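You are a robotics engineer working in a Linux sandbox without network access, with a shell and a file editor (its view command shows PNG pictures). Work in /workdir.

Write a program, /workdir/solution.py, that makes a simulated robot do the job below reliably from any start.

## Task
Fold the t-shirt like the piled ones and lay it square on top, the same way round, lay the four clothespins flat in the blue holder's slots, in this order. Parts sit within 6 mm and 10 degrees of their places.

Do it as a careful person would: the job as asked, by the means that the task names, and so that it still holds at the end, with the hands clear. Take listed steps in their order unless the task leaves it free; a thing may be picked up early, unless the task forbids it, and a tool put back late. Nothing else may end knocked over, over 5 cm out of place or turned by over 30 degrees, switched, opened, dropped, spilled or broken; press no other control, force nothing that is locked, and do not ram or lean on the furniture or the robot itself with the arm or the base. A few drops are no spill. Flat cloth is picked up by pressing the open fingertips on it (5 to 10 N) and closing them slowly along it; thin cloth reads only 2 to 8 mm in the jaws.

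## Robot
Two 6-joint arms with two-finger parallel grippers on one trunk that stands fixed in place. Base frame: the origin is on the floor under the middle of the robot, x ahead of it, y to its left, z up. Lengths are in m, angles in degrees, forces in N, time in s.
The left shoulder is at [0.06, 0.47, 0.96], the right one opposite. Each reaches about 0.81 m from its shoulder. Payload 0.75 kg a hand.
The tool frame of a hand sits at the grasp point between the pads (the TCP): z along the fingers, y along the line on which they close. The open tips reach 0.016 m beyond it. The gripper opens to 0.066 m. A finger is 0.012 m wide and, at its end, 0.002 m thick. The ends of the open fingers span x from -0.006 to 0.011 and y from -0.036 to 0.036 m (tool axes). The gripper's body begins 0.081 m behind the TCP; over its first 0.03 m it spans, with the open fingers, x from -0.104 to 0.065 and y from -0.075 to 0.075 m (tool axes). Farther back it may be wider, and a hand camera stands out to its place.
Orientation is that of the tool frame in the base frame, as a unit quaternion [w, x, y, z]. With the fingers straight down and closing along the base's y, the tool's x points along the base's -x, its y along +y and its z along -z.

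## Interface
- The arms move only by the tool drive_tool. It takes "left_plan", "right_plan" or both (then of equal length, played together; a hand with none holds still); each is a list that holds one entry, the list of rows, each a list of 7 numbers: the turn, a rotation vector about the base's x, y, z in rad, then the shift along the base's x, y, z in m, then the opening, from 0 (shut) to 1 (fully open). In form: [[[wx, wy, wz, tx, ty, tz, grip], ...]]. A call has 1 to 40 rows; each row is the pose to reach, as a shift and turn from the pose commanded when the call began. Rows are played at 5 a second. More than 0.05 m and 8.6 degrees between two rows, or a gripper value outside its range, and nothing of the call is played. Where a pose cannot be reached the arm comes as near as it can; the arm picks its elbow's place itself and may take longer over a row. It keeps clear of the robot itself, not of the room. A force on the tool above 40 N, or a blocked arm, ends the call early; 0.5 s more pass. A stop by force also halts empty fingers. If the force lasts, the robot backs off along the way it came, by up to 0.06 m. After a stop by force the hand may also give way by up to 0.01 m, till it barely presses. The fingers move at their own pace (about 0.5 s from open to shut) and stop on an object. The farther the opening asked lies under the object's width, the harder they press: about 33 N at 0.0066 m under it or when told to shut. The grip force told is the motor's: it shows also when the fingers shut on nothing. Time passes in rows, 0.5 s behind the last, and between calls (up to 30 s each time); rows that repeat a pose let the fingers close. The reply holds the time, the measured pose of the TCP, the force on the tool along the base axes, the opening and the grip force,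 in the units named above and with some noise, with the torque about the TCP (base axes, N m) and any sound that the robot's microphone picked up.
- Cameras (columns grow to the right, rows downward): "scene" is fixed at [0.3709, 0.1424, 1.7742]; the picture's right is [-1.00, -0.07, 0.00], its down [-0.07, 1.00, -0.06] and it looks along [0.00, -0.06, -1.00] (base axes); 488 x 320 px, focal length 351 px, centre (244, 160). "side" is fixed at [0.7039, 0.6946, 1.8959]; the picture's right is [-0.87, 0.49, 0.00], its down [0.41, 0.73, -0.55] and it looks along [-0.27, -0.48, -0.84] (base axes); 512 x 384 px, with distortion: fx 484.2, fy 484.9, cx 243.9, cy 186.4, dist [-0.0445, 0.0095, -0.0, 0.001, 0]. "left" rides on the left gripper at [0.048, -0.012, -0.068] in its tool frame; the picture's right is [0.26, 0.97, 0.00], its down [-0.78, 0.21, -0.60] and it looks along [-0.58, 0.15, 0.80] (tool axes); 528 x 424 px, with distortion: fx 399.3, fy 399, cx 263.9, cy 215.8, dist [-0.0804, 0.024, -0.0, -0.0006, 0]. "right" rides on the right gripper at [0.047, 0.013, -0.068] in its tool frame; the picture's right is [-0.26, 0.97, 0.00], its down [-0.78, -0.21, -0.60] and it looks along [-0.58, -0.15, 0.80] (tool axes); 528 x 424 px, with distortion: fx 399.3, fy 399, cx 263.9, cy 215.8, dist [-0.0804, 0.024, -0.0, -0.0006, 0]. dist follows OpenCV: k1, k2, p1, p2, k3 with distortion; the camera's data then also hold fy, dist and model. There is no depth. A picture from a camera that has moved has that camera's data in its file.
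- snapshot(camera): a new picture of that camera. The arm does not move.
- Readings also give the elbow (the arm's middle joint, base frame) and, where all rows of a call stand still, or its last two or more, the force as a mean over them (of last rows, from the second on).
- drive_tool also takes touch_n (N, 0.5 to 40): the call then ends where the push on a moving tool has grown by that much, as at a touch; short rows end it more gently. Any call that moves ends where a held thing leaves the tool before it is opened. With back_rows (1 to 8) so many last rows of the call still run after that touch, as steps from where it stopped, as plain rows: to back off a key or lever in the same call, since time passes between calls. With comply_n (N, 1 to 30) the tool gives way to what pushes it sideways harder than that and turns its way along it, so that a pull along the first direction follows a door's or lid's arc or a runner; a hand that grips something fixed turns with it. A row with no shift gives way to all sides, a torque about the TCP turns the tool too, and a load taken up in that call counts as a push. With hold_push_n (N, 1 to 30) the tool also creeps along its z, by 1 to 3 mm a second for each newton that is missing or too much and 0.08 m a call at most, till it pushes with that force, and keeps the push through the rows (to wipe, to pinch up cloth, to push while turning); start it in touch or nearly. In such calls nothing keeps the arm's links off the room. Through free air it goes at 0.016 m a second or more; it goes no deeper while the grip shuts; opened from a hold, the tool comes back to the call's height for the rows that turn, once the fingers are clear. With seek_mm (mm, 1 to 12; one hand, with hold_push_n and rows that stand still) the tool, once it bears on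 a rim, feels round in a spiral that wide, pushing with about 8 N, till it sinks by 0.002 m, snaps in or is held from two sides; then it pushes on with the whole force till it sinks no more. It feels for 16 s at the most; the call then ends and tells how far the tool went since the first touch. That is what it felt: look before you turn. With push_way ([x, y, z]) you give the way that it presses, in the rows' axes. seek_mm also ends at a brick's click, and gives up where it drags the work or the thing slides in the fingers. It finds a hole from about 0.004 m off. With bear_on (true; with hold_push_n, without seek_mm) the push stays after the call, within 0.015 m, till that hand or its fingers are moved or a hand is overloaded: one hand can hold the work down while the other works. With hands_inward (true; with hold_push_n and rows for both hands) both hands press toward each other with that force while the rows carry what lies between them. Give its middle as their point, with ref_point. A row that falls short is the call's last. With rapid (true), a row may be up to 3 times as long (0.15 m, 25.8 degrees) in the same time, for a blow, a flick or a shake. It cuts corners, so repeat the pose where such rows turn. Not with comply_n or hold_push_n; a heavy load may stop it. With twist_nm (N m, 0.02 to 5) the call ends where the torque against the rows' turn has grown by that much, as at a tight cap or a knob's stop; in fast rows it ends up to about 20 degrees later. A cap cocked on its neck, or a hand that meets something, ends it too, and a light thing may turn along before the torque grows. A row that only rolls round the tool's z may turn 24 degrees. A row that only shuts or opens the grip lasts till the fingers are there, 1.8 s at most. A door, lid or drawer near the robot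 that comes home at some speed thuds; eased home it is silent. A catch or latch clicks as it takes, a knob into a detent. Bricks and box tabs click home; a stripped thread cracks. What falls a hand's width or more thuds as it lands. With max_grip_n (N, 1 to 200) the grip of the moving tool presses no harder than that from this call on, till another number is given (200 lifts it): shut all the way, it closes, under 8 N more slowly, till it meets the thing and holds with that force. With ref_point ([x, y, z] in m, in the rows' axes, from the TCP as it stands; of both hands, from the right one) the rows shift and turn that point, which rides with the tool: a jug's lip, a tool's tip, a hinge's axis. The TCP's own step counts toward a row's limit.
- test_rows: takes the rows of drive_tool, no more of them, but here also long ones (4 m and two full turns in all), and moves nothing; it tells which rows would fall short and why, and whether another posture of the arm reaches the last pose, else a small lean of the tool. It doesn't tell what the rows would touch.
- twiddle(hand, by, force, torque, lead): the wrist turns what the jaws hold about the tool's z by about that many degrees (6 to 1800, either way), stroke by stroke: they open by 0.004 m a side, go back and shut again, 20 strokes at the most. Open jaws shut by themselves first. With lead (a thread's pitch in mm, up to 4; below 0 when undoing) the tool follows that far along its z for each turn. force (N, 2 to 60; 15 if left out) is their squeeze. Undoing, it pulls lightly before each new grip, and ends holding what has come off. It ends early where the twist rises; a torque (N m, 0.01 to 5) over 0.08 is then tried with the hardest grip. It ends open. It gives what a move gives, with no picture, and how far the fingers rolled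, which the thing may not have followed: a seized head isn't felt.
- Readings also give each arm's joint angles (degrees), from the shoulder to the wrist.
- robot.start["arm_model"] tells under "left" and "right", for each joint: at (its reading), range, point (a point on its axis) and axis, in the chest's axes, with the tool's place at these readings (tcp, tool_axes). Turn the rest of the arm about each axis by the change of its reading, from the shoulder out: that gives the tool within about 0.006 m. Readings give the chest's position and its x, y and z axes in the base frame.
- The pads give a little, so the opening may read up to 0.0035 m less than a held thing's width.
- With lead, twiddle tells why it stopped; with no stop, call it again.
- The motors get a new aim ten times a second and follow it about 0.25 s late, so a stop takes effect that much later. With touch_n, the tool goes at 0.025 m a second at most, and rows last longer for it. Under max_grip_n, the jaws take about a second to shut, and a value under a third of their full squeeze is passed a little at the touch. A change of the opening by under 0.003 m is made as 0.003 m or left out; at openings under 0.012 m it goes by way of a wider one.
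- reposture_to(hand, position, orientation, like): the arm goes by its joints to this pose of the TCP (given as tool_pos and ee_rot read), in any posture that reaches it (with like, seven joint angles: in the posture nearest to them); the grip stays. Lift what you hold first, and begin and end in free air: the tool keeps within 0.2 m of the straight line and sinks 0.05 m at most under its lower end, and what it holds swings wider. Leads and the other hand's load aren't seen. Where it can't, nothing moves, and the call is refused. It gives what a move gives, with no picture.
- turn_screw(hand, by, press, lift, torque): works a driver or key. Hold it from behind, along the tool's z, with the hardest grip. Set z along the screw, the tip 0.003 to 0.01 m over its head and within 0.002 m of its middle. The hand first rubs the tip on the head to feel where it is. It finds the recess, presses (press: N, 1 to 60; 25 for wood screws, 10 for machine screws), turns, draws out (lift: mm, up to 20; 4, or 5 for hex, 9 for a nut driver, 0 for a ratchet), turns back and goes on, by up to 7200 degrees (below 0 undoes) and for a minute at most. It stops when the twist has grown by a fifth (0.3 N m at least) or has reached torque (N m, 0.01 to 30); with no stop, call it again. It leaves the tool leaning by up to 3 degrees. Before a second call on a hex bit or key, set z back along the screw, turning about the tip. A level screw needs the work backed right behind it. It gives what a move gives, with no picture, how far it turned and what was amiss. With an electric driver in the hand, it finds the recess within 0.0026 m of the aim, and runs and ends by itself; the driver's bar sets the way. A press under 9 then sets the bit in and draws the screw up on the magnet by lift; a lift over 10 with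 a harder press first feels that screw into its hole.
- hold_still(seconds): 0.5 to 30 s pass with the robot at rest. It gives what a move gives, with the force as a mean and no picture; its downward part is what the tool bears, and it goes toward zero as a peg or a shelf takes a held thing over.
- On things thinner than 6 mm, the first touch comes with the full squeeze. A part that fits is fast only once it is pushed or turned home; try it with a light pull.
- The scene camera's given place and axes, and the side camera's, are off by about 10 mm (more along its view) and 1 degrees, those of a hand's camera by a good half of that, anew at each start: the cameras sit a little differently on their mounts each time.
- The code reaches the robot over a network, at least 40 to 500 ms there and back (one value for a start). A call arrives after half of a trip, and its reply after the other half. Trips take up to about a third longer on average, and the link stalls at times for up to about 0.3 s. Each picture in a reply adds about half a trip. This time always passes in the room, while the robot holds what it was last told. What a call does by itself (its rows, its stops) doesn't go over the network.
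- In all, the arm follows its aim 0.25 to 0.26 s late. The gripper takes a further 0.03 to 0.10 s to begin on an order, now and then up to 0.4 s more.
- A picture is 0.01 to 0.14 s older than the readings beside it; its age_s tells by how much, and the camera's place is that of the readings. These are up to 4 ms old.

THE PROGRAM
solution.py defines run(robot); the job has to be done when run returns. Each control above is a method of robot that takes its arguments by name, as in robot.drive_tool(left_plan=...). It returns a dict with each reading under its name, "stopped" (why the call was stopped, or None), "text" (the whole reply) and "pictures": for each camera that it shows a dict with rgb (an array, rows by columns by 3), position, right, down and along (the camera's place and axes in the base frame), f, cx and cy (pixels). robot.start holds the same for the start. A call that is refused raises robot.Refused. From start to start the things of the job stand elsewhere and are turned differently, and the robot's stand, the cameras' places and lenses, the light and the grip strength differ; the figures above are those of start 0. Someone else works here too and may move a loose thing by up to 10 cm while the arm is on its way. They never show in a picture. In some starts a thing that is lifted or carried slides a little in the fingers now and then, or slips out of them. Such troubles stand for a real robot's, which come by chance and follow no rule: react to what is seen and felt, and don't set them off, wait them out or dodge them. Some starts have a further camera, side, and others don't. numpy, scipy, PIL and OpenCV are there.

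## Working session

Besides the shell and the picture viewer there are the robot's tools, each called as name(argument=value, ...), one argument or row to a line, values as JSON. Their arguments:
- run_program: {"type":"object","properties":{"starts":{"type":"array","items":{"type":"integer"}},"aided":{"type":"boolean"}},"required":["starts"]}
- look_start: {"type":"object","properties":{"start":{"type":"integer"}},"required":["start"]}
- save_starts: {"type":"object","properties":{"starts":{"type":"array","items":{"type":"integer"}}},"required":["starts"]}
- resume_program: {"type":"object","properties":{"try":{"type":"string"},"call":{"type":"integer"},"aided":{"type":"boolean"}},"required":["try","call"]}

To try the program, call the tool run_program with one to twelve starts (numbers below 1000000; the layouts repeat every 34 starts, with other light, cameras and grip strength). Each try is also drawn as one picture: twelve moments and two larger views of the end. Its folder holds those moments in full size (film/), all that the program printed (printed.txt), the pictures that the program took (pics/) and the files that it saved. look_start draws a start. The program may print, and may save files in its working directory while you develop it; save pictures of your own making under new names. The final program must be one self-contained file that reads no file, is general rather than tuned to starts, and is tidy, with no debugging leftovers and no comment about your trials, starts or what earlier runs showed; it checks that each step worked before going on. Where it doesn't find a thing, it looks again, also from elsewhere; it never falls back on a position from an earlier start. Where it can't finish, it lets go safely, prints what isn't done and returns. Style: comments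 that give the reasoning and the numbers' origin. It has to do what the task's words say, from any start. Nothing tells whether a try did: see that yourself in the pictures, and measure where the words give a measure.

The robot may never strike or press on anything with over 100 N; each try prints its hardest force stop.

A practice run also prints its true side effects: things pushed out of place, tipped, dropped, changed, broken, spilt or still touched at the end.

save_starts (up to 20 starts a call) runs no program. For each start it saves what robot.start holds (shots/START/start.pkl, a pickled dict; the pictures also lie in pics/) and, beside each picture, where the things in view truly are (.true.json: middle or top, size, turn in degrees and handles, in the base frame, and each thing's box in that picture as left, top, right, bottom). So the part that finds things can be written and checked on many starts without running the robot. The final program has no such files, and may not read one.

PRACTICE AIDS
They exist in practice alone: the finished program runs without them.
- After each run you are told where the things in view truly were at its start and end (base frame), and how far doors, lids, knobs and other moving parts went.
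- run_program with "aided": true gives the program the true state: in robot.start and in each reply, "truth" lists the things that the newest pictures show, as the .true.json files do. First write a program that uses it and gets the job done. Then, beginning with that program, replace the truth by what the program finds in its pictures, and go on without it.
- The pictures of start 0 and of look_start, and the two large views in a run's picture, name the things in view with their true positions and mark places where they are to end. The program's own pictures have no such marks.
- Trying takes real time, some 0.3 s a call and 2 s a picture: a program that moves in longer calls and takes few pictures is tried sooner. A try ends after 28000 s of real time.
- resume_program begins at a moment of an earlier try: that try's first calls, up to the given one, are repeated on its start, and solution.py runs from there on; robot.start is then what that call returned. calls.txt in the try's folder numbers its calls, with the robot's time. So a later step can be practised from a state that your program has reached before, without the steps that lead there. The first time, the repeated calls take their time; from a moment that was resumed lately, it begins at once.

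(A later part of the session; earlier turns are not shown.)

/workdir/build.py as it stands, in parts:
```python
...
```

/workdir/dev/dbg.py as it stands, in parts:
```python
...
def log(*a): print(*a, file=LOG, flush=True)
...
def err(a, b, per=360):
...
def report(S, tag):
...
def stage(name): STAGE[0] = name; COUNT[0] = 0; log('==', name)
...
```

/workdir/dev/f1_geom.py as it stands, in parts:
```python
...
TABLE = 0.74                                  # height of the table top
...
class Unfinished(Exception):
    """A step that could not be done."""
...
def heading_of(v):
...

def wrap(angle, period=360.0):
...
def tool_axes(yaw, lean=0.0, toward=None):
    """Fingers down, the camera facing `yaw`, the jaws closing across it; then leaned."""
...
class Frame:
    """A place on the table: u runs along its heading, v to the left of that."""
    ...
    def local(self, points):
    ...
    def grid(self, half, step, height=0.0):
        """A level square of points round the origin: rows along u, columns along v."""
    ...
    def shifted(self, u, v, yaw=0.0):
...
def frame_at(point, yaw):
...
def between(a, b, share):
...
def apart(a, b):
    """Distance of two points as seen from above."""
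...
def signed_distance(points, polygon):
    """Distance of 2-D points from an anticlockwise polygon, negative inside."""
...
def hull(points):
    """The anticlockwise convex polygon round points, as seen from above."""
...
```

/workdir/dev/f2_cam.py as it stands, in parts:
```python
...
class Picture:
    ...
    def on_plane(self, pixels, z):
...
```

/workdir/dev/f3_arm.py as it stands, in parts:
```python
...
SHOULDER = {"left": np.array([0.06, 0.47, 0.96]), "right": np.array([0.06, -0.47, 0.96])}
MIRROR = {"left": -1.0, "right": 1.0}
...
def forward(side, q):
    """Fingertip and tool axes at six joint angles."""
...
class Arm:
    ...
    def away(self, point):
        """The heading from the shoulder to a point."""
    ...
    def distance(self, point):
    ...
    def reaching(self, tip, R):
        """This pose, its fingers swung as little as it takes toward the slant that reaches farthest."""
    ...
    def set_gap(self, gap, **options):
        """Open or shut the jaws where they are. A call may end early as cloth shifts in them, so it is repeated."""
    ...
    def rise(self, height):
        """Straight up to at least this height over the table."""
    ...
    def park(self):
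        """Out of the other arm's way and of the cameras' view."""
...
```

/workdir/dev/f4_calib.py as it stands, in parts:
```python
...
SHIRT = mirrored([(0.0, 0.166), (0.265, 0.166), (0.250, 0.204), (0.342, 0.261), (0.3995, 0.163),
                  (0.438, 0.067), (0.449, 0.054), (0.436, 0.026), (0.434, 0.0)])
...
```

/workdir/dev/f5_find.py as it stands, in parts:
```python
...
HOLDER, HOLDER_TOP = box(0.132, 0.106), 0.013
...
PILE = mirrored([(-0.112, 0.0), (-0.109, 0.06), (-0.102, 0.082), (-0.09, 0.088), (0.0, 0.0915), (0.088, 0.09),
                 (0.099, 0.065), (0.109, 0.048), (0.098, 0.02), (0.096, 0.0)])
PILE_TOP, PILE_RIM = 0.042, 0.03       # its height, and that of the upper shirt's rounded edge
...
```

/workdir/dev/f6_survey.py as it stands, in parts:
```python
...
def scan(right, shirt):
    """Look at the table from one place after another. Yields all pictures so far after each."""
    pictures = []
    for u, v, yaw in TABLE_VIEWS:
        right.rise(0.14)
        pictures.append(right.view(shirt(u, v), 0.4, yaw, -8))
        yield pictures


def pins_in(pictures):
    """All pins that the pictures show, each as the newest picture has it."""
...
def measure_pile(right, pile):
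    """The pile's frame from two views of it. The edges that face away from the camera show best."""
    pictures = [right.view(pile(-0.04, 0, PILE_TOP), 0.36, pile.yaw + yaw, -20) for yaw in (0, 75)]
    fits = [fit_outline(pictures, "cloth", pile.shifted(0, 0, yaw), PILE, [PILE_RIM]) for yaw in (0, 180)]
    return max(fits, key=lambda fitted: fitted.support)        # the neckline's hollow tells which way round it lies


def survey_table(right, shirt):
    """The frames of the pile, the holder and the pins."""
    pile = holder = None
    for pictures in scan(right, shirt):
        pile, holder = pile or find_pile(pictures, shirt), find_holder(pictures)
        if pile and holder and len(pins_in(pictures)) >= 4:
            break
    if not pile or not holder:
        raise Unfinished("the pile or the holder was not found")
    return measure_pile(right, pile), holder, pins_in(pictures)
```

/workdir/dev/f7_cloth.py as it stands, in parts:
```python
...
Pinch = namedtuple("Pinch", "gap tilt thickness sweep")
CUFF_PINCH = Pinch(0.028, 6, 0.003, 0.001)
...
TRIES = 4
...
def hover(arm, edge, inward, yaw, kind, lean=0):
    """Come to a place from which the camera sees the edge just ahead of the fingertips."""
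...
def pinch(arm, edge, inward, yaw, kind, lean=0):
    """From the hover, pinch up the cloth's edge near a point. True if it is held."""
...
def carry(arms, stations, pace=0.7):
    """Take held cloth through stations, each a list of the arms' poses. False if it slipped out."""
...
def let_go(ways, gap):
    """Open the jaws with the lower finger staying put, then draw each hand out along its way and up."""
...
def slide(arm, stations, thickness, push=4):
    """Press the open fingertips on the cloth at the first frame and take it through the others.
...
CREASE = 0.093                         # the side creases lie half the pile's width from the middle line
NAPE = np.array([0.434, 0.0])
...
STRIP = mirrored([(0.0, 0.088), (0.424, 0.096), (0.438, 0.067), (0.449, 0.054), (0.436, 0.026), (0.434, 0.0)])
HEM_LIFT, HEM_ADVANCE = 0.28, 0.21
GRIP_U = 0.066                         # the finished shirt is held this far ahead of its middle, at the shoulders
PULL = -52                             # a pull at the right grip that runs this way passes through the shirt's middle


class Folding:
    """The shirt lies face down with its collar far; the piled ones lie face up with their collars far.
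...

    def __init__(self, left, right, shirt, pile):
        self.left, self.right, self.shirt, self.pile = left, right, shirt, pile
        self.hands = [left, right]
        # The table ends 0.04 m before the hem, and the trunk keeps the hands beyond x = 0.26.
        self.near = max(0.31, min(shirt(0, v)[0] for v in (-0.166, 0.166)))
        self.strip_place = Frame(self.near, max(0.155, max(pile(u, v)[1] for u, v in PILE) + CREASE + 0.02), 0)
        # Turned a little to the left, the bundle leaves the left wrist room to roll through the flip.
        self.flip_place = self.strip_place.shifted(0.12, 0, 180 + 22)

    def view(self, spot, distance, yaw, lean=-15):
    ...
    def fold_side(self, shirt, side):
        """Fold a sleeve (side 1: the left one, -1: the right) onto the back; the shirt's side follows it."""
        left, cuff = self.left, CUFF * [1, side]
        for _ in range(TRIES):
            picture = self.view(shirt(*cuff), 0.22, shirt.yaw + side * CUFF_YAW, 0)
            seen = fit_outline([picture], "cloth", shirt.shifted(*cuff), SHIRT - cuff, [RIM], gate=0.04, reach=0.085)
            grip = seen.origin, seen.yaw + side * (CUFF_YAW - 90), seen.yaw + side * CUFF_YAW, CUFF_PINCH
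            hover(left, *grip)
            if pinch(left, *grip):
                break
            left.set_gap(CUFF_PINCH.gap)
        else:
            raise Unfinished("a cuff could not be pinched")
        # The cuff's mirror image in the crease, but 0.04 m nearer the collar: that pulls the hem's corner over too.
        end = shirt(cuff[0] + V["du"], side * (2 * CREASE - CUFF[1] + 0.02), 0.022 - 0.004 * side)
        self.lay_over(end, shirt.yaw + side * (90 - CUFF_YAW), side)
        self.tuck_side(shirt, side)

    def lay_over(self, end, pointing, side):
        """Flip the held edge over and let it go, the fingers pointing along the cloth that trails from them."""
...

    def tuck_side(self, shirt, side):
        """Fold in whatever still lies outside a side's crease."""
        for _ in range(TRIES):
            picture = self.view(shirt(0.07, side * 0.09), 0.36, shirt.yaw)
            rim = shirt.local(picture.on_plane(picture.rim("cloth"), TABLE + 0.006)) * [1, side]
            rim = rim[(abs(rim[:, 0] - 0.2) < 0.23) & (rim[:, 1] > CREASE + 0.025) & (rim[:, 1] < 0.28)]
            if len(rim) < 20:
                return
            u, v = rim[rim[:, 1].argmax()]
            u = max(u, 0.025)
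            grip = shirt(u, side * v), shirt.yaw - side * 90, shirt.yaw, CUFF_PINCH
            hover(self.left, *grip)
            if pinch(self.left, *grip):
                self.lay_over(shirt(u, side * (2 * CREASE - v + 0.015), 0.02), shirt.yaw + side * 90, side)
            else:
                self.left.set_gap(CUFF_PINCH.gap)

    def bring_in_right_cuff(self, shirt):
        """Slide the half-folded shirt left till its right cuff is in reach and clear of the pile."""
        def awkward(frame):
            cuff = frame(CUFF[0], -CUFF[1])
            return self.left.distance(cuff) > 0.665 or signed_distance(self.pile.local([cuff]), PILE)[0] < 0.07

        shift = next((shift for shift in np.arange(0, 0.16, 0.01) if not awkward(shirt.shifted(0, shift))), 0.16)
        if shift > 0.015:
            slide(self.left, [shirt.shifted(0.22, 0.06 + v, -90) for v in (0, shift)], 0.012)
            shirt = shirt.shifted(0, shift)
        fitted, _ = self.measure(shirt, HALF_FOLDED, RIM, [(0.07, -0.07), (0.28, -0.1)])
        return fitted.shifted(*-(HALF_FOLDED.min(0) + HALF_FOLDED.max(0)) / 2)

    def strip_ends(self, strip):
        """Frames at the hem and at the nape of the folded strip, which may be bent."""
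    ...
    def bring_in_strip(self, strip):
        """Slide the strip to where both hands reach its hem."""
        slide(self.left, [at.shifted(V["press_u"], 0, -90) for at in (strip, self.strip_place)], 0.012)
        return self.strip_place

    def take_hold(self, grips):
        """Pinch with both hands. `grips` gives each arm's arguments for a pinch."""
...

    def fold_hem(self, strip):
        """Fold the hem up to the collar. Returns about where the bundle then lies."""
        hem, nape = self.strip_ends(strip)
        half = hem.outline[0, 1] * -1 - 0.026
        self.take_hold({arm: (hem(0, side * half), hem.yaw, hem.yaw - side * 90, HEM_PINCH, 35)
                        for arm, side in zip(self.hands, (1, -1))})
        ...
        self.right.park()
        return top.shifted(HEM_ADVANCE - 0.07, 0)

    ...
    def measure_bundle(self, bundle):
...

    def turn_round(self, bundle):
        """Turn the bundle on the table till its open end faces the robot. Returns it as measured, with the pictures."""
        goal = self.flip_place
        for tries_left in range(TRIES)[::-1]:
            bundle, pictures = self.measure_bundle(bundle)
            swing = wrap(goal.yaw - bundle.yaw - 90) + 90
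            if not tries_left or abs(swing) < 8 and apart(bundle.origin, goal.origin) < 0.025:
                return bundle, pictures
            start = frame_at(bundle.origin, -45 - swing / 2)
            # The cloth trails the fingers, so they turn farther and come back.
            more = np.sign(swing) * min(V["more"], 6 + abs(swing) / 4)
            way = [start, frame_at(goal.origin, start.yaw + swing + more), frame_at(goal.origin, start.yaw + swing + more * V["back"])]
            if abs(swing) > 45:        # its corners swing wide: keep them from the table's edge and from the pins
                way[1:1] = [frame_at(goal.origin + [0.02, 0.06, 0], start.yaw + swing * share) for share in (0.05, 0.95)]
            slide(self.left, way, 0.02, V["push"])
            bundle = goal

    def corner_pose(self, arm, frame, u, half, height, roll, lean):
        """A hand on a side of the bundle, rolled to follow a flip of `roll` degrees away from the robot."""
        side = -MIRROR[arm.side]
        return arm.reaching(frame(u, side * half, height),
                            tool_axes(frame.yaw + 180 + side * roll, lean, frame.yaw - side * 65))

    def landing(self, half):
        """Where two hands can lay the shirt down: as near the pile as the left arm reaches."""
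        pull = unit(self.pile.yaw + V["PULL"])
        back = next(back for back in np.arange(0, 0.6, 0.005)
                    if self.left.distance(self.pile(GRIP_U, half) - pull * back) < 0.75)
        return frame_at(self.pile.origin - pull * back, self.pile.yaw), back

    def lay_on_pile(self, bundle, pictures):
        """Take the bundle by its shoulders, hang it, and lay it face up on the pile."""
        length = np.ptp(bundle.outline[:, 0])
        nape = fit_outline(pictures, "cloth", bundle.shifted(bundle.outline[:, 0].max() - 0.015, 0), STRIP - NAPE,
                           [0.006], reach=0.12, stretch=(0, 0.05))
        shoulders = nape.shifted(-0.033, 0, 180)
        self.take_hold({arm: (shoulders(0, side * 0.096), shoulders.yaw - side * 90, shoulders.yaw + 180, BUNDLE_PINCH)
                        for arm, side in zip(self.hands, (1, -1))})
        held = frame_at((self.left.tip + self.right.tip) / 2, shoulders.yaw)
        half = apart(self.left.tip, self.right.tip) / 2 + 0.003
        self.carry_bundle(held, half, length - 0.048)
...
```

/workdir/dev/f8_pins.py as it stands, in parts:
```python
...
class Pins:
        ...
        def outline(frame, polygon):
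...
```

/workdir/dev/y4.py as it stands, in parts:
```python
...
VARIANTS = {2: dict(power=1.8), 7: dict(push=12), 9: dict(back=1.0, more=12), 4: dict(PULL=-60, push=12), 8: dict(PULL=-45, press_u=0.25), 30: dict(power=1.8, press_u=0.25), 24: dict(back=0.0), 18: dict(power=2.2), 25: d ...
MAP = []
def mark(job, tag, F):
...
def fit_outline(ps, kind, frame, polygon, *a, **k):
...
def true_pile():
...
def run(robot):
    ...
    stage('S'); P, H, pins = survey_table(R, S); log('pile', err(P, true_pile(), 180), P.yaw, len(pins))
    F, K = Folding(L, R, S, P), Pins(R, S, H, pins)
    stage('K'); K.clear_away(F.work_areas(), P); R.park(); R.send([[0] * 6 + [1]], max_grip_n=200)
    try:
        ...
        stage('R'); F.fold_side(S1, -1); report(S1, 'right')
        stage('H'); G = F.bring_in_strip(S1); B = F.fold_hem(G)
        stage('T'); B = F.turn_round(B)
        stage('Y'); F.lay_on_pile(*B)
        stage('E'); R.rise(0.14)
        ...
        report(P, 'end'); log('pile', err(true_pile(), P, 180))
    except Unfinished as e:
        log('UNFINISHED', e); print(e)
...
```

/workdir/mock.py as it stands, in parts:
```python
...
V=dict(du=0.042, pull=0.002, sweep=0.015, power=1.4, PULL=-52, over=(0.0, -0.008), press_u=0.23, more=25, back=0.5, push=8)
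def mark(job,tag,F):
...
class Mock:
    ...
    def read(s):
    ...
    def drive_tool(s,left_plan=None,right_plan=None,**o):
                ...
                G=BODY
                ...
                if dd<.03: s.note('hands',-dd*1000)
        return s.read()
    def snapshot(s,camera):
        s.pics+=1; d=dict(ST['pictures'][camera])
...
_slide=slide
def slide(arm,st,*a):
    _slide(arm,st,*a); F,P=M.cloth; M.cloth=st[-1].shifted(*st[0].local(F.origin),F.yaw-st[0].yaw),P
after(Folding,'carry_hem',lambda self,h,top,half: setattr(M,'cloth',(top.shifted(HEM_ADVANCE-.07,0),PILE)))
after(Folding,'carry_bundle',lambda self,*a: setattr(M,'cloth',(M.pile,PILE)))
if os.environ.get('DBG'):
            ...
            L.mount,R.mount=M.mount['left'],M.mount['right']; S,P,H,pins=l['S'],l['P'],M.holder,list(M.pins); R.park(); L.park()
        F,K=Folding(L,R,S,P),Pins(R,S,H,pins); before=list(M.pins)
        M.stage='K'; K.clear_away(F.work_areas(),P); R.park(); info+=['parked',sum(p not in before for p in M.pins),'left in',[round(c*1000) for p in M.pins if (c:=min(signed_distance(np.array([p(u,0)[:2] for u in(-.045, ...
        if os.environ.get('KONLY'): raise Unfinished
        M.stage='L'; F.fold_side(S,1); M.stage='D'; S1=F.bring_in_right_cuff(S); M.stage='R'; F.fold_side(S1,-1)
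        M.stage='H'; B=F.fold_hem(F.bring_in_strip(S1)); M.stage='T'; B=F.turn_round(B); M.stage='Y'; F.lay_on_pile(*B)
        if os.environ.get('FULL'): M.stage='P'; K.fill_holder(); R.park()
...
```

View /workdir/pics/a.png

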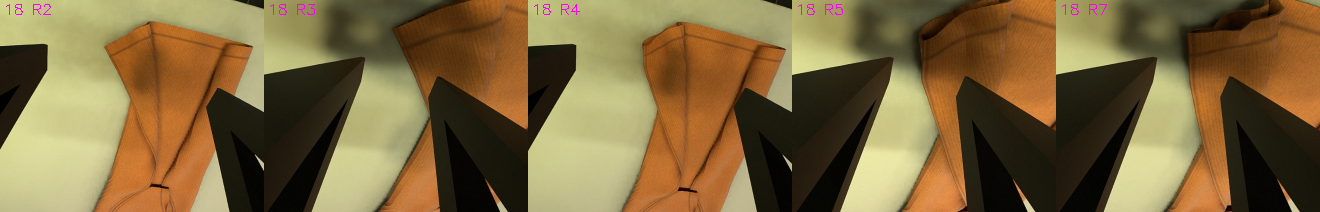

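```bash
cd /workdir; python3 - <<'E'
s=open('dev/f7_cloth.py').read()
def rep(a,b):
    global s
    assert s.count(a)==1,(s.count(a),a)
    s=s.replace(a,b)
a=s.index('    def tuck_side'); b=s.index('    def bring_in_right_cuff')
s=s[:a]+'''    def tuck_side(self, shirt, side):
        """Fold in the hem's corner if it has stayed outside the crease."""
        for _ in range(TRIES):
            picture = self.view(shirt(0.07, side * 0.09), 0.36, shirt.yaw)
            rim = shirt.local(picture.on_plane(picture.rim("cloth"), TABLE + 0.006)) * [1, side]
            rim = rim[(abs(rim[:, 0] - 0.05) < 0.1) & (rim[:, 1] > CREASE + 0.02) & (rim[:, 1] < 0.22)]
            if len(rim) < 20:
                return
            u, v = rim[rim[:, 1].argmax()]
            grip = shirt(u + 0.008, side * (v - 0.004)), shirt.yaw - side * 90, shirt.yaw, CUFF_PINCH
            hover(self.left, *grip)
            if pinch(self.left, *grip):
                # The flap lies taut when the corner is at its mirror image in the crease.
                self.lay_over(shirt(0.012, side * (2 * CREASE - SHIRT[-1, 1] + 0.005), 0.02), shirt.yaw + side * 90, side)
            else:
                self.left.set_gap(CUFF_PINCH.gap)

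'''+s[b:]
rep('''    def __init__(self, left, right, shirt, pile):
        self.left, self.right, self.shirt, self.pile = left, right, shirt, pile
''','''    def __init__(self, left, right, shirt, pile, holder):
        self.left, self.right, self.shirt, self.pile, self.holder = left, right, shirt, pile, holder
''')
rep('180 + 22)','180 + 12)')
rep('''        slide(self.left, [at.shifted(V["press_u"], 0, -90) for at in (strip, self.strip_place)], 0.012)
        return self.strip_place
''','''        for _ in range(TRIES):
            slide(self.left, [at.shifted(V["press_u"], 0, -90) for at in (strip, self.strip_place)], 0.012, 6)
            hem, nape = self.strip_ends(self.strip_place)
            if self.right.distance(hem(0, -0.07)) < 0.71 and apart(hem.origin, self.strip_place.origin) < 0.06:
                break
            strip = frame_at(hem.origin, heading_of(nape.origin - hem.origin))
        return hem, nape
''')
rep('''        """Slide the strip to where both hands reach its hem."""''','''        """Slide the strip to where both hands reach its hem. Returns the frames of its ends."""''')
rep('def fold_hem(self, strip):','def fold_hem(self, hem, nape):')
rep('''        hem, nape = self.strip_ends(strip)
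        half = hem.outline[0, 1] * -1 - 0.026''','''        half = hem.outline[0, 1] * -1 - V["inset"]''')
rep('HEM_LIFT, HEM_ADVANCE = 0.28, 0.21','HEM_LIFT, HEM_ADVANCE = 0.255, 0.21')
rep('return top.shifted(HEM_ADVANCE - 0.07, 0)','return top.shifted(HEM_ADVANCE - 0.055, 0)')
rep('''PULL = -52                             # a pull at the right grip that runs this way passes through the shirt's middle
''','')
a=s.index('    def turn_round')
s=s[:a]+'''    def turn_round(self, bundle):
        """Turn the bundle on the table till its open end faces the robot. Returns its frame."""
        goal = self.flip_place
        for _ in range(TRIES):
            bundle, _ = self.measure_bundle(bundle)
            swing = wrap(goal.yaw - bundle.yaw - 90) + 90
            if abs(swing) < 12 and apart(bundle.origin, goal.origin) < 0.025:
                break
            start = frame_at(bundle.origin, -45 - swing / 2)
            swing *= 1.07                                      # the cloth slips by about this much under the fingers
            way = [start, frame_at(goal.origin, start.yaw + swing)]
            if abs(swing) > 45:        # its corners swing wide: keep them from the table's edge and from the pins
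                way[1:1] = [frame_at(goal.origin + [0.02, 0.06, 0], start.yaw + swing * share) for share in (0.05, 0.95)]
            slide(self.left, way, 0.02, 8)
            bundle = goal
        self.left.park()
        return bundle

    def laying_place(self):
        """The place nearest the pile's own where both hands reach its far end, clear of the holder and the bundle."""
        home = self.pile
        places = home.grid(0.26, 0.01).reshape(-1, 3)
        cost = np.linalg.norm(places - home.origin, axis=1)
        for arm, side in zip(self.hands, (1, -1)):
            grips = places + home(GRIP_U, side * 0.07) - home.origin
            cost += 10 * np.maximum(np.linalg.norm((grips - SHOULDER[arm.side])[:, :2], axis=1) - V["reach"], 0)
        for frame, polygon in ((self.holder, HOLDER), (self.flip_place, PILE)):
            # The places of the pile's middle at which the two would touch.
            touching = hull([frame(*a) - home(*b) + home.origin for a in polygon for b in PILE])
            cost += 10 * np.maximum(0.02 - signed_distance(places[:, :2], touching), 0)
        return frame_at(places[cost.argmin()], home.yaw)

    def move_pile(self, goal, height):
        """Slide the pile to a place by a press on its top. It follows like a trailer if that is ahead of its middle."""
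        for _ in range(TRIES):
            self.pile = measure_pile(self.right, self.pile)
            way = goal.origin - self.pile.origin
            if np.linalg.norm(way) < 0.02:
                return
            ahead = way / np.linalg.norm(way) * 0.03
            yaw = self.right.away((self.pile.origin + goal.origin) / 2)
            slide(self.right, [frame_at(at.origin + ahead, yaw) for at in (self.pile, goal)], height, V["pile_push"])
            self.pile = frame_at(goal.origin, self.pile.yaw)

    def corner_pose(self, arm, frame, u, half, height, roll, lean):
        """A hand on a side of the bundle, rolled to follow a flip of `roll` degrees away from the robot."""
        side = -MIRROR[arm.side]
        return arm.reaching(frame(u, side * half, height),
                            tool_axes(frame.yaw + 180 + side * max(roll, SKEW), lean, frame.yaw - side * 65))

    def lay_on_pile(self, bundle):
        """Take the bundle by its shoulders, hang it, and lay it face up on the pile."""
        self.right.park()
        bundle, pictures = self.measure_bundle(bundle)
        length = np.ptp(bundle.outline[:, 0])
        nape = fit_outline(pictures, "cloth", bundle.shifted(bundle.outline[:, 0].max() - 0.015, 0), STRIP - NAPE,
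                           [0.006], reach=0.12, stretch=(0, 0.05))
        shoulders = nape.shifted(-V["back"], 0, 180)
        kind = Pinch(*V["kind"])
        self.take_hold({arm: (shoulders(0, side * 0.096), shoulders.yaw - side * (90 - SKEW),
                              shoulders.yaw + 180 + side * SKEW, kind) for arm, side in zip(self.hands, (1, -1))})
        held = frame_at((self.left.tip + self.right.tip) / 2, shoulders.yaw)
        half = apart(self.left.tip, self.right.tip) / 2 + V["spread"]
        behind = -nape.local(held.origin)[0] + 0.015           # from the collar's points to the grips
        self.carry_bundle(held, half, length - behind, length / 2 - behind)

    def carry_bundle(self, held, half, drop, end):
        def poses(*how):
            return [self.corner_pose(arm, *how) for arm in self.hands]

        shares = np.linspace(0, 1, 13)[1:]
        hung, touch = held.shifted(0.06, 0), self.pile.shifted(end - drop - V["short"], 0)
        stations = [poses(held, 0.06 * share, half, 0.025 + 0.235 * share, 90 * share, min(38, 18 + 50 * share))
                    for share in shares]
        stations += [poses(between(hung, touch, share), 0, half, 0.26, 90, 38) for share in shares[2::3]]
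        ok = carry(self.hands, stations)
        mark(self, "hung", self.pile)
        low = PILE_TOP + V["low"]
        stations = [poses(touch, (drop + V["short"]) * share, half, low + (PILE_TOP + drop - low) * (1 - share ** V["lay"]),
                          90 + 90 * share ** 1.5, 38 + 7 * share) for share in [0, *shares]]
        if not ok or not carry(self.hands, stations):
            raise Unfinished("the shirt slipped out of the fingers")
        mark(self, "laid", self.pile)
        let_go({arm: self.pile.v * side * V["out"] for arm, side in zip(self.hands, (1, -1))}, 0.035)
        self.left.park()

    def work_areas(self):
        """Convex polygons that the cloth and the pile will sweep."""
        strip = [self.strip_place(u, v) for u in (-0.06, 0.46) for v in (-0.125, 0.2)]
        bundle = [self.flip_place(u, v) for u in (-0.12, 0.12) for v in (-0.11, 0.11)]
        way = [frame(u, v) for frame in (self.laying_place(), self.pile) for u in (-0.135, 0.11) for v in (-0.1, 0.1)]
        return [hull(strip), hull(bundle), hull(way)]
'''
rep("GRIP_U = 0.066 ","SKEW = 15\nGRIP_U = 0.06  ")
open('dev/f7_cloth.py','w').write(s)
s=open('dev/f6_survey.py').read()
a=s.index('    pictures = [right.view(pile(-0.04'); b=s.index('def survey_table')
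s=s[:a]+'''    right.rise(0.14)
    pictures = [right.view(pile(-0.04, 0, PILE_TOP), 0.36, pile.yaw + yaw, -20) for yaw in (0, 75)]
    return fit_outline(pictures, "cloth", pile, PILE, [PILE_RIM], gate=0.04)


'''+s[b:]
open('dev/f6_survey.py','w').write(s)
open('dev/vars.py','w').write('V = dict(du=0.043, pull=0.002, sweep=0.022, power=1.4, press_u=0.215, inset=0.015, reach=0.74, pile_push=7, back=0.035, kind=(0.054, 14, 0.022, 0.018), spread=0.003, short=0.02, low=0.03, lay=1.4, out=0.03)\n')
s=open('mock.py').read()
a=s.index('V=dict'); b=s.index('\n',a); s=s[:a]+"exec(open('dev/vars.py').read())"+s[b:]
rep("    _slide(arm,st,*a); F,P=M.cloth;","    _slide(arm,st,*a)\n    if arm.side=='right': M.pile=frame_at(M.pile.origin+st[-1].origin-st[0].origin,M.pile.yaw); return\n    F,P=M.cloth;")
rep("HEM_ADVANCE-.07","HEM_ADVANCE-.055")
rep("setattr(M,'cloth',(M.pile,PILE))","setattr(M,'cloth',(Frame(2,2,0),PILE))")
rep("Folding(L,R,S,P)","Folding(L,R,S,P,H)")
rep("'back',round(F.landing(.08)[1],2)]","'lay',F.laying_place().origin[:2].round(2),round(apart(F.laying_place().origin,P.origin),2)]")
rep("B=F.fold_hem(F.bring_in_strip(S1)); M.stage='T'; B=F.turn_round(B); M.stage='Y'; F.lay_on_pile(*B)","B=F.fold_hem(*F.bring_in_strip(S1)); M.stage='T'; B=F.turn_round(B); M.stage='M'; F.move_pile(F.laying_place(),PILE_TOP); M.stage='Y'; F.lay_on_pile(B); M.stage='B'; F.move_pile(P,.062)")
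open('mock.py','w').write(s)
E
cat > mockall.sh <<'E'
(python3 mock.py $(seq 0 16) & python3 mock.py $(seq 17 33); wait) | sort -n | cut -c1-200
E
bash mockall.sh
```

```text
0 parked 2 left in [] y 0.17 lay [ 0.62 -0.08] 0.06 150 30 1056 {'Y:rlow': -12, 'Y:hands': -25, 'B:rJ2': 77, 'B:rstep': 23}
1 parked 2 left in [] y 0.16 lay [ 0.51 -0.11] 0.15 156 30 1045 {'Y:hands': -12}
2 parked 3 left in [] y 0.16 lay [ 0.57 -0.06] 0.11 172 32 1087 {'Y:hands': -12}
3 parked 1 left in [] y 0.16 lay [ 0.56 -0.12] 0.1 140 28 989 {'Y:hands': -14}
4 parked 3 left in [] y 0.16 lay [ 0.51 -0.12] 0.14 172 32 1111 {'Y:hands': -13}
5 parked 2 left in [] y 0.16 lay [ 0.52 -0.11] 0.1 156 30 1030 {'K:rnear': -237, 'Y:hands': -14}
6 parked 1 left in [] y 0.16 lay [ 0.51 -0.16] 0.13 140 28 1009 {'K:rnear': -243, 'M:rJ6': 112, 'Y:rJ6': 110, 'Y:hands': -14, 'B:rJ6': 112}
7 parked 1 left in [] y 0.16 lay [ 0.58 -0.08] 0.2 140 28 1002 {'T:lJ6': 112, 'Y:hands': -16, 'B:rJ2': 74}
8 parked 1 left in [] y 0.16 lay [ 0.53 -0.14] 0.17 140 28 994 {'Y:hands': -14}
9 parked 2 left in [] y 0.16 lay [ 0.49 -0.16] 0.04 149 30 999 {'K:rnear': -241, 'M:rJ6': 114, 'Y:hands': -14, 'B:rJ6': 114}
10 parked 1 left in [] y 0.16 lay [ 0.54 -0.14] 0.07 140 28 1004 {'Y:hands': -14}
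11 incomplete
12 parked 1 left in [] y 0.16 lay [ 0.55 -0.12] 0.13 140 28 982 {'Y:hands': -14}
13 parked 2 left in [] y 0.16 lay [ 0.56 -0.07] 0.07 149 30 985 {'K:rnear': -242, 'Y:hands': -14}
14 parked 2 left in [] y 0.16 lay [ 0.55 -0.08] 0.15 156 30 1042 {'Y:hands': -12}
15 parked 3 left in [] y 0.16 lay [ 0.57 -0.04] 0.14 172 32 1100 {'Y:hands': -15, 'B:rJ2': 77}
16 parked 2 left in [] y 0.16 lay [ 0.57 -0.09] 0.08 149 30 1001 {'K:rnear': -247, 'Y:hands': -14}
17 parked 0 left in [] y 0.16 lay [ 0.55 -0.14] 0.11 123 26 929 {'Y:hands': -14}
18 parked 2 left in [] y 0.16 lay [ 0.52 -0.07] 0.07 149 30 982 {'K:rnear': -250, 'Y:hands': -14}
19 parked 2 left in [] y 0.16 lay [ 0.6  -0.09] 0.12 157 30 1048 {'H:lJ6': 111, 'Y:hands': -12}
20 parked 2 left in [] y 0.16 lay [ 0.51 -0.13] 0.14 156 30 1046 {'Y:hands': -14}
21 parked 3 left in [] y 0.16 lay [ 0.57 -0.08] 0.11 165 32 1014 {'Y:hands': -14}
22 parked 3 left in [] y 0.16 lay [ 0.57 -0.07] 0.15 173 32 1099 {'Y:rlow': -12, 'Y:hands': -25, 'Y:rJ2': 70}
23 parked 2 left in [] y 0.16 lay [ 0.57 -0.08] 0.16 156 30 1051 {'Y:hands': -12}
24 parked 2 left in [] y 0.16 lay [ 0.51 -0.14] 0.06 149 30 987 {'K:rnear': -254, 'M:rJ6': 111, 'Y:hands': -14, 'B:rJ6': 111}
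25 parked 1 left in [] y 0.16 lay [ 0.52 -0.12] 0.18 140 28 1004 {'Y:hands': -14}
26 parked 3 left in [] y 0.16 lay [ 0.62 -0.07] 0.01 147 28 951 {'K:rnear': -250, 'T:lJ6': 111, 'Y:hands': -13}
27 parked 3 left in [] y 0.16 lay [ 0.53 -0.11] 0.03 165 32 1000 {'Y:hands': -14}
28 parked 1 left in [-12] y 0.16 lay [ 0.55 -0.09] 0.16 140 28 980 {'Y:hands': -12}
29 incomplete
30 parked 1 left in [] y 0.16 lay [ 0.52 -0.09] 0.09 133 28 941 {'Y:hands': -14}
31 parked 4 left in [] y 0.16 lay [ 0.58 -0.06] 0.14 188 34 1143 {'T:lJ6': 112, 'Y:hands': -12}
32 parked 2 left in [] y 0.16 lay [ 0.56 -0.07] 0.19 156 30 1064 {'Y:hands': -12}
33 parked 1 left in [] y 0.16 lay [ 0.53 -0.08] 0.1 140 28 983 {'Y:hands': -14}
```

```bash
cd /workdir; python3 - <<'E'
s=open('dev/f7_cloth.py').read()
def rep(a,b):
    global s
    assert s.count(a)==1,(s.count(a),a)
    s=s.replace(a,b)
a=s.index('    def move_pile'); b=s.index('    def corner_pose')
s=s[:a]+'''    def move_pile(self, goal, height):
        """Slide the pile to a place by a press on its top, as near its middle as the arm reaches."""
        right = self.right
        for _ in range(TRIES):
            self.pile = measure_pile(right, self.pile)
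            if apart(goal.origin, self.pile.origin) < 0.02:
                return
            yaw = right.away((self.pile.origin + goal.origin) / 2)
            beyond = max(right.distance(goal.origin), right.distance(self.pile.origin), 0.71) - 0.71
            slide(right, [frame_at(at.origin, yaw).shifted(-beyond, 0) for at in (self.pile, goal)], height, V["pile_push"])
            self.pile = frame_at(goal.origin, self.pile.yaw)

'''+s[b:]
rep("min(38, 18 + 50 * share)","min(38, 24 + 50 * share)")
open('dev/f7_cloth.py','w').write(s)
s=open('dev/y4.py').read()
s=s[s.index('MAP = []'):]
s='VARIANTS = {2: dict(pile_push=10), 7: dict(kind=(0.046, 17, 0.022, 0.015)), 9: dict(back=0.045), 4: dict(inset=0.02, pile_push=5), 8: dict(lay=1.1), 30: dict(kind=(0.06, 20, 0.022, 0.02)), 24: dict(spread=0.008), 18: dict(out=0.02, low=0.024), 25: dict(lay=1.9, pile_push=12), 14: dict(short=0.0)}\n'+s
rep("Folding(L, R, S, P)","Folding(L, R, S, P, H)")
rep("G = F.bring_in_strip(S1); B = F.fold_hem(G)","B = F.fold_hem(*F.bring_in_strip(S1))")
a=s.index("        stage('Y')"); b=s.index("    except Unfinished")
s=s[:a]+'''        stage('M'); G = F.laying_place(); F.move_pile(G, PILE_TOP); log('pile', err(F.pile, G), err(F.pile, true_pile(), 180))
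        stage('Y'); F.lay_on_pile(B)
        stage('E'); F.move_pile(P, PILE_TOP + 0.02)
        report(F.pile, 'end'); log('pile', err(true_pile(), P, 180))
'''+s[b:]
open('dev/y4.py','w').write(s)
E
sed -i 's/kind=(0.054, 14/kind=(0.054, 19/' dev/vars.py; python3 mock.py 0 7 15 22 3| cut -c1-200; python3 build.py f dbg vars y4
```

```text
0 parked 2 left in [] y 0.17 lay [ 0.62 -0.08] 0.06 150 30 1046 {'Y:hands': -29, 'Y:lJ7': 190}
7 parked 1 left in [] y 0.16 lay [ 0.58 -0.08] 0.2 140 28 1005 {'T:lJ6': 112, 'Y:lJ7': 186}
15 parked 3 left in [] y 0.16 lay [ 0.57 -0.04] 0.14 172 32 1106 {'Y:lJ7': 195}
22 parked 3 left in [] y 0.16 lay [ 0.57 -0.07] 0.15 172 32 1099 {'Y:lJ7': 174}
3 parked 1 left in [] y 0.16 lay [ 0.56 -0.12] 0.1 140 28 992 {'Y:lJ7': 196}
```

```bash
cd /workdir; python3 - <<'E'
s=open('mock.py').read()
s=s.replace("        return s.read()\n    def snapshot","        if os.environ.get('Q')==s.stage: print(n,*[np.degrees(s.q[k]).round().astype(int) for k in plans],*[forward(k,s.q[k])[0].round(2) for k in plans])\n        return s.read()\n    def snapshot")
open('mock.py','w').write(s)
E
Q=Y python3 mock.py 3 | cut -c1-150
```

```text
18 [ -4 -18 113   0  85  -4] [ 0.32 -0.49  1.02]
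14 [ 46  30  52  12 107  50] [0.35 0.11 1.02]
32 [  32    3  129   18   34 -136] [0.35 0.25 0.85]
2 [  33   11  130   24   25 -141] [0.35 0.24 0.81]
33 [  54   44   61   12   59 -127] [0.39 0.04 0.85]
2 [  54   49   60   12   55 -127] [0.39 0.05 0.81]
1 [  35   16  125   23   23 -139] [0.36 0.22 0.79]
1 [  35   19  126   27   20 -143] [0.36 0.22 0.77]
1 [  35   23  126   32   17 -148] [0.36 0.22 0.75]
9 [  37   24  123   29   18 -144] [0.37 0.21 0.75]
2 [  37   24  123   29   18 -144] [0.37 0.21 0.75]
1 [  56   56   50   11   58 -125] [0.39 0.07 0.79]
1 [  56   57   51   11   56 -126] [0.39 0.07 0.77]
1 [  56   59   51   12   54 -126] [0.39 0.07 0.75]
9 [  56   64   42   11   58 -125] [0.39 0.09 0.75]
2 [  56   64   42   11   58 -125] [0.39 0.09 0.75]
40 [ 60  43  40  -9  60 -11] [  18    9   95   38   63 -102] [ 0.42 -0.1   1.  ] [ 0.46 -0.22  1.  ]
29 [43 63 43  7 28 55] [ 16  58  52  49  60 -23] [ 0.59 -0.04  0.81] [ 0.63 -0.17  0.81]
1 [43 62 43  7 29 55] [ 16  57  51  48  60 -22] [ 0.59 -0.04  0.82] [ 0.63 -0.17  0.82]
6 [41 46 61 11 27 50] [ 11  53  46  45  70 -18] [ 0.58 -0.    0.89] [ 0.64 -0.21  0.89]
20 [ -4 -18 113   0  85  -4] [0.32 0.49 1.02]
3 parked 1 left in [] y 0.16 lay [ 0.56 -0.12] 0.1 140 28 992 {'Y:lJ7': 196}
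```

```bash
cd /workdir; sed -i 's/min(38, 24 + 50 \* share)/22 + 16 * share/' dev/f7_cloth.py; bash mockall.sh | sed 's/parked.*lay//' ; python3 build.py f dbg vars y4
```

```text
0  [ 0.62 -0.08] 0.06 150 30 1046 {'Y:hands': -29}
1  [ 0.51 -0.11] 0.15 156 30 1047 {}
2  [ 0.57 -0.06] 0.11 172 32 1090 {}
3  [ 0.56 -0.12] 0.1 140 28 991 {'Y:hands': -29}
4  [ 0.51 -0.12] 0.14 172 32 1112 {}
5  [ 0.52 -0.11] 0.1 156 30 1035 {'K:rnear': -237, 'Y:hands': -29}
6  [ 0.51 -0.16] 0.13 140 28 1012 {'K:rnear': -243, 'M:rJ6': 112, 'Y:rJ6': 110, 'Y:hands': -29, 'B:rJ6': 112}
7  [ 0.58 -0.08] 0.2 140 28 1004 {'T:lJ6': 112}
8  [ 0.53 -0.14] 0.17 140 28 1000 {'Y:hands': -29}
9  [ 0.49 -0.16] 0.04 149 30 1002 {'K:rnear': -241, 'M:rJ6': 114, 'Y:hands': -29, 'B:rJ6': 114}
10  [ 0.54 -0.14] 0.07 140 28 1007 {'Y:hands': -29}
11 incomplete
12  [ 0.55 -0.12] 0.13 140 28 987 {'Y:hands': -29}
13  [ 0.56 -0.07] 0.07 149 30 988 {'K:rnear': -242, 'Y:hands': -29}
14  [ 0.55 -0.08] 0.15 156 30 1045 {}
15  [ 0.57 -0.04] 0.14 172 32 1105 {'Y:hands': -29}
16  [ 0.57 -0.09] 0.08 149 30 1007 {'K:rnear': -247, 'Y:hands': -29}
17  [ 0.55 -0.14] 0.11 123 26 934 {'Y:hands': -29}
18  [ 0.52 -0.07] 0.07 149 30 985 {'K:rnear': -250, 'Y:hands': -29}
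19  [ 0.6  -0.09] 0.12 156 30 1040 {'H:lJ6': 111}
20  [ 0.51 -0.13] 0.14 156 30 1050 {'Y:hands': -29}
21  [ 0.57 -0.08] 0.11 165 32 1019 {'Y:hands': -29}
22  [ 0.57 -0.07] 0.15 172 32 1098 {}
23  [ 0.57 -0.08] 0.16 156 30 1052 {}
24  [ 0.51 -0.14] 0.06 149 30 991 {'K:rnear': -254, 'M:rJ6': 111, 'Y:hands': -29, 'B:rJ6': 111}
25  [ 0.52 -0.12] 0.18 140 28 1008 {'Y:hands': -29}
26  [ 0.62 -0.07] 0.01 147 28 955 {'K:rnear': -250, 'T:lJ6': 111, 'Y:hands': -30}
27  [ 0.53 -0.11] 0.03 165 32 1007 {'Y:hands': -29}
28  [ 0.55 -0.09] 0.16 140 28 983 {}
29 incomplete
30  [ 0.52 -0.09] 0.09 133 28 943 {'Y:hands': -29}
31  [ 0.58 -0.06] 0.14 188 34 1149 {'T:lJ6': 112}
32  [ 0.56 -0.07] 0.19 156 30 1065 {}
33  [ 0.53 -0.08] 0.1 140 28 986 {'Y:hands': -29}
```

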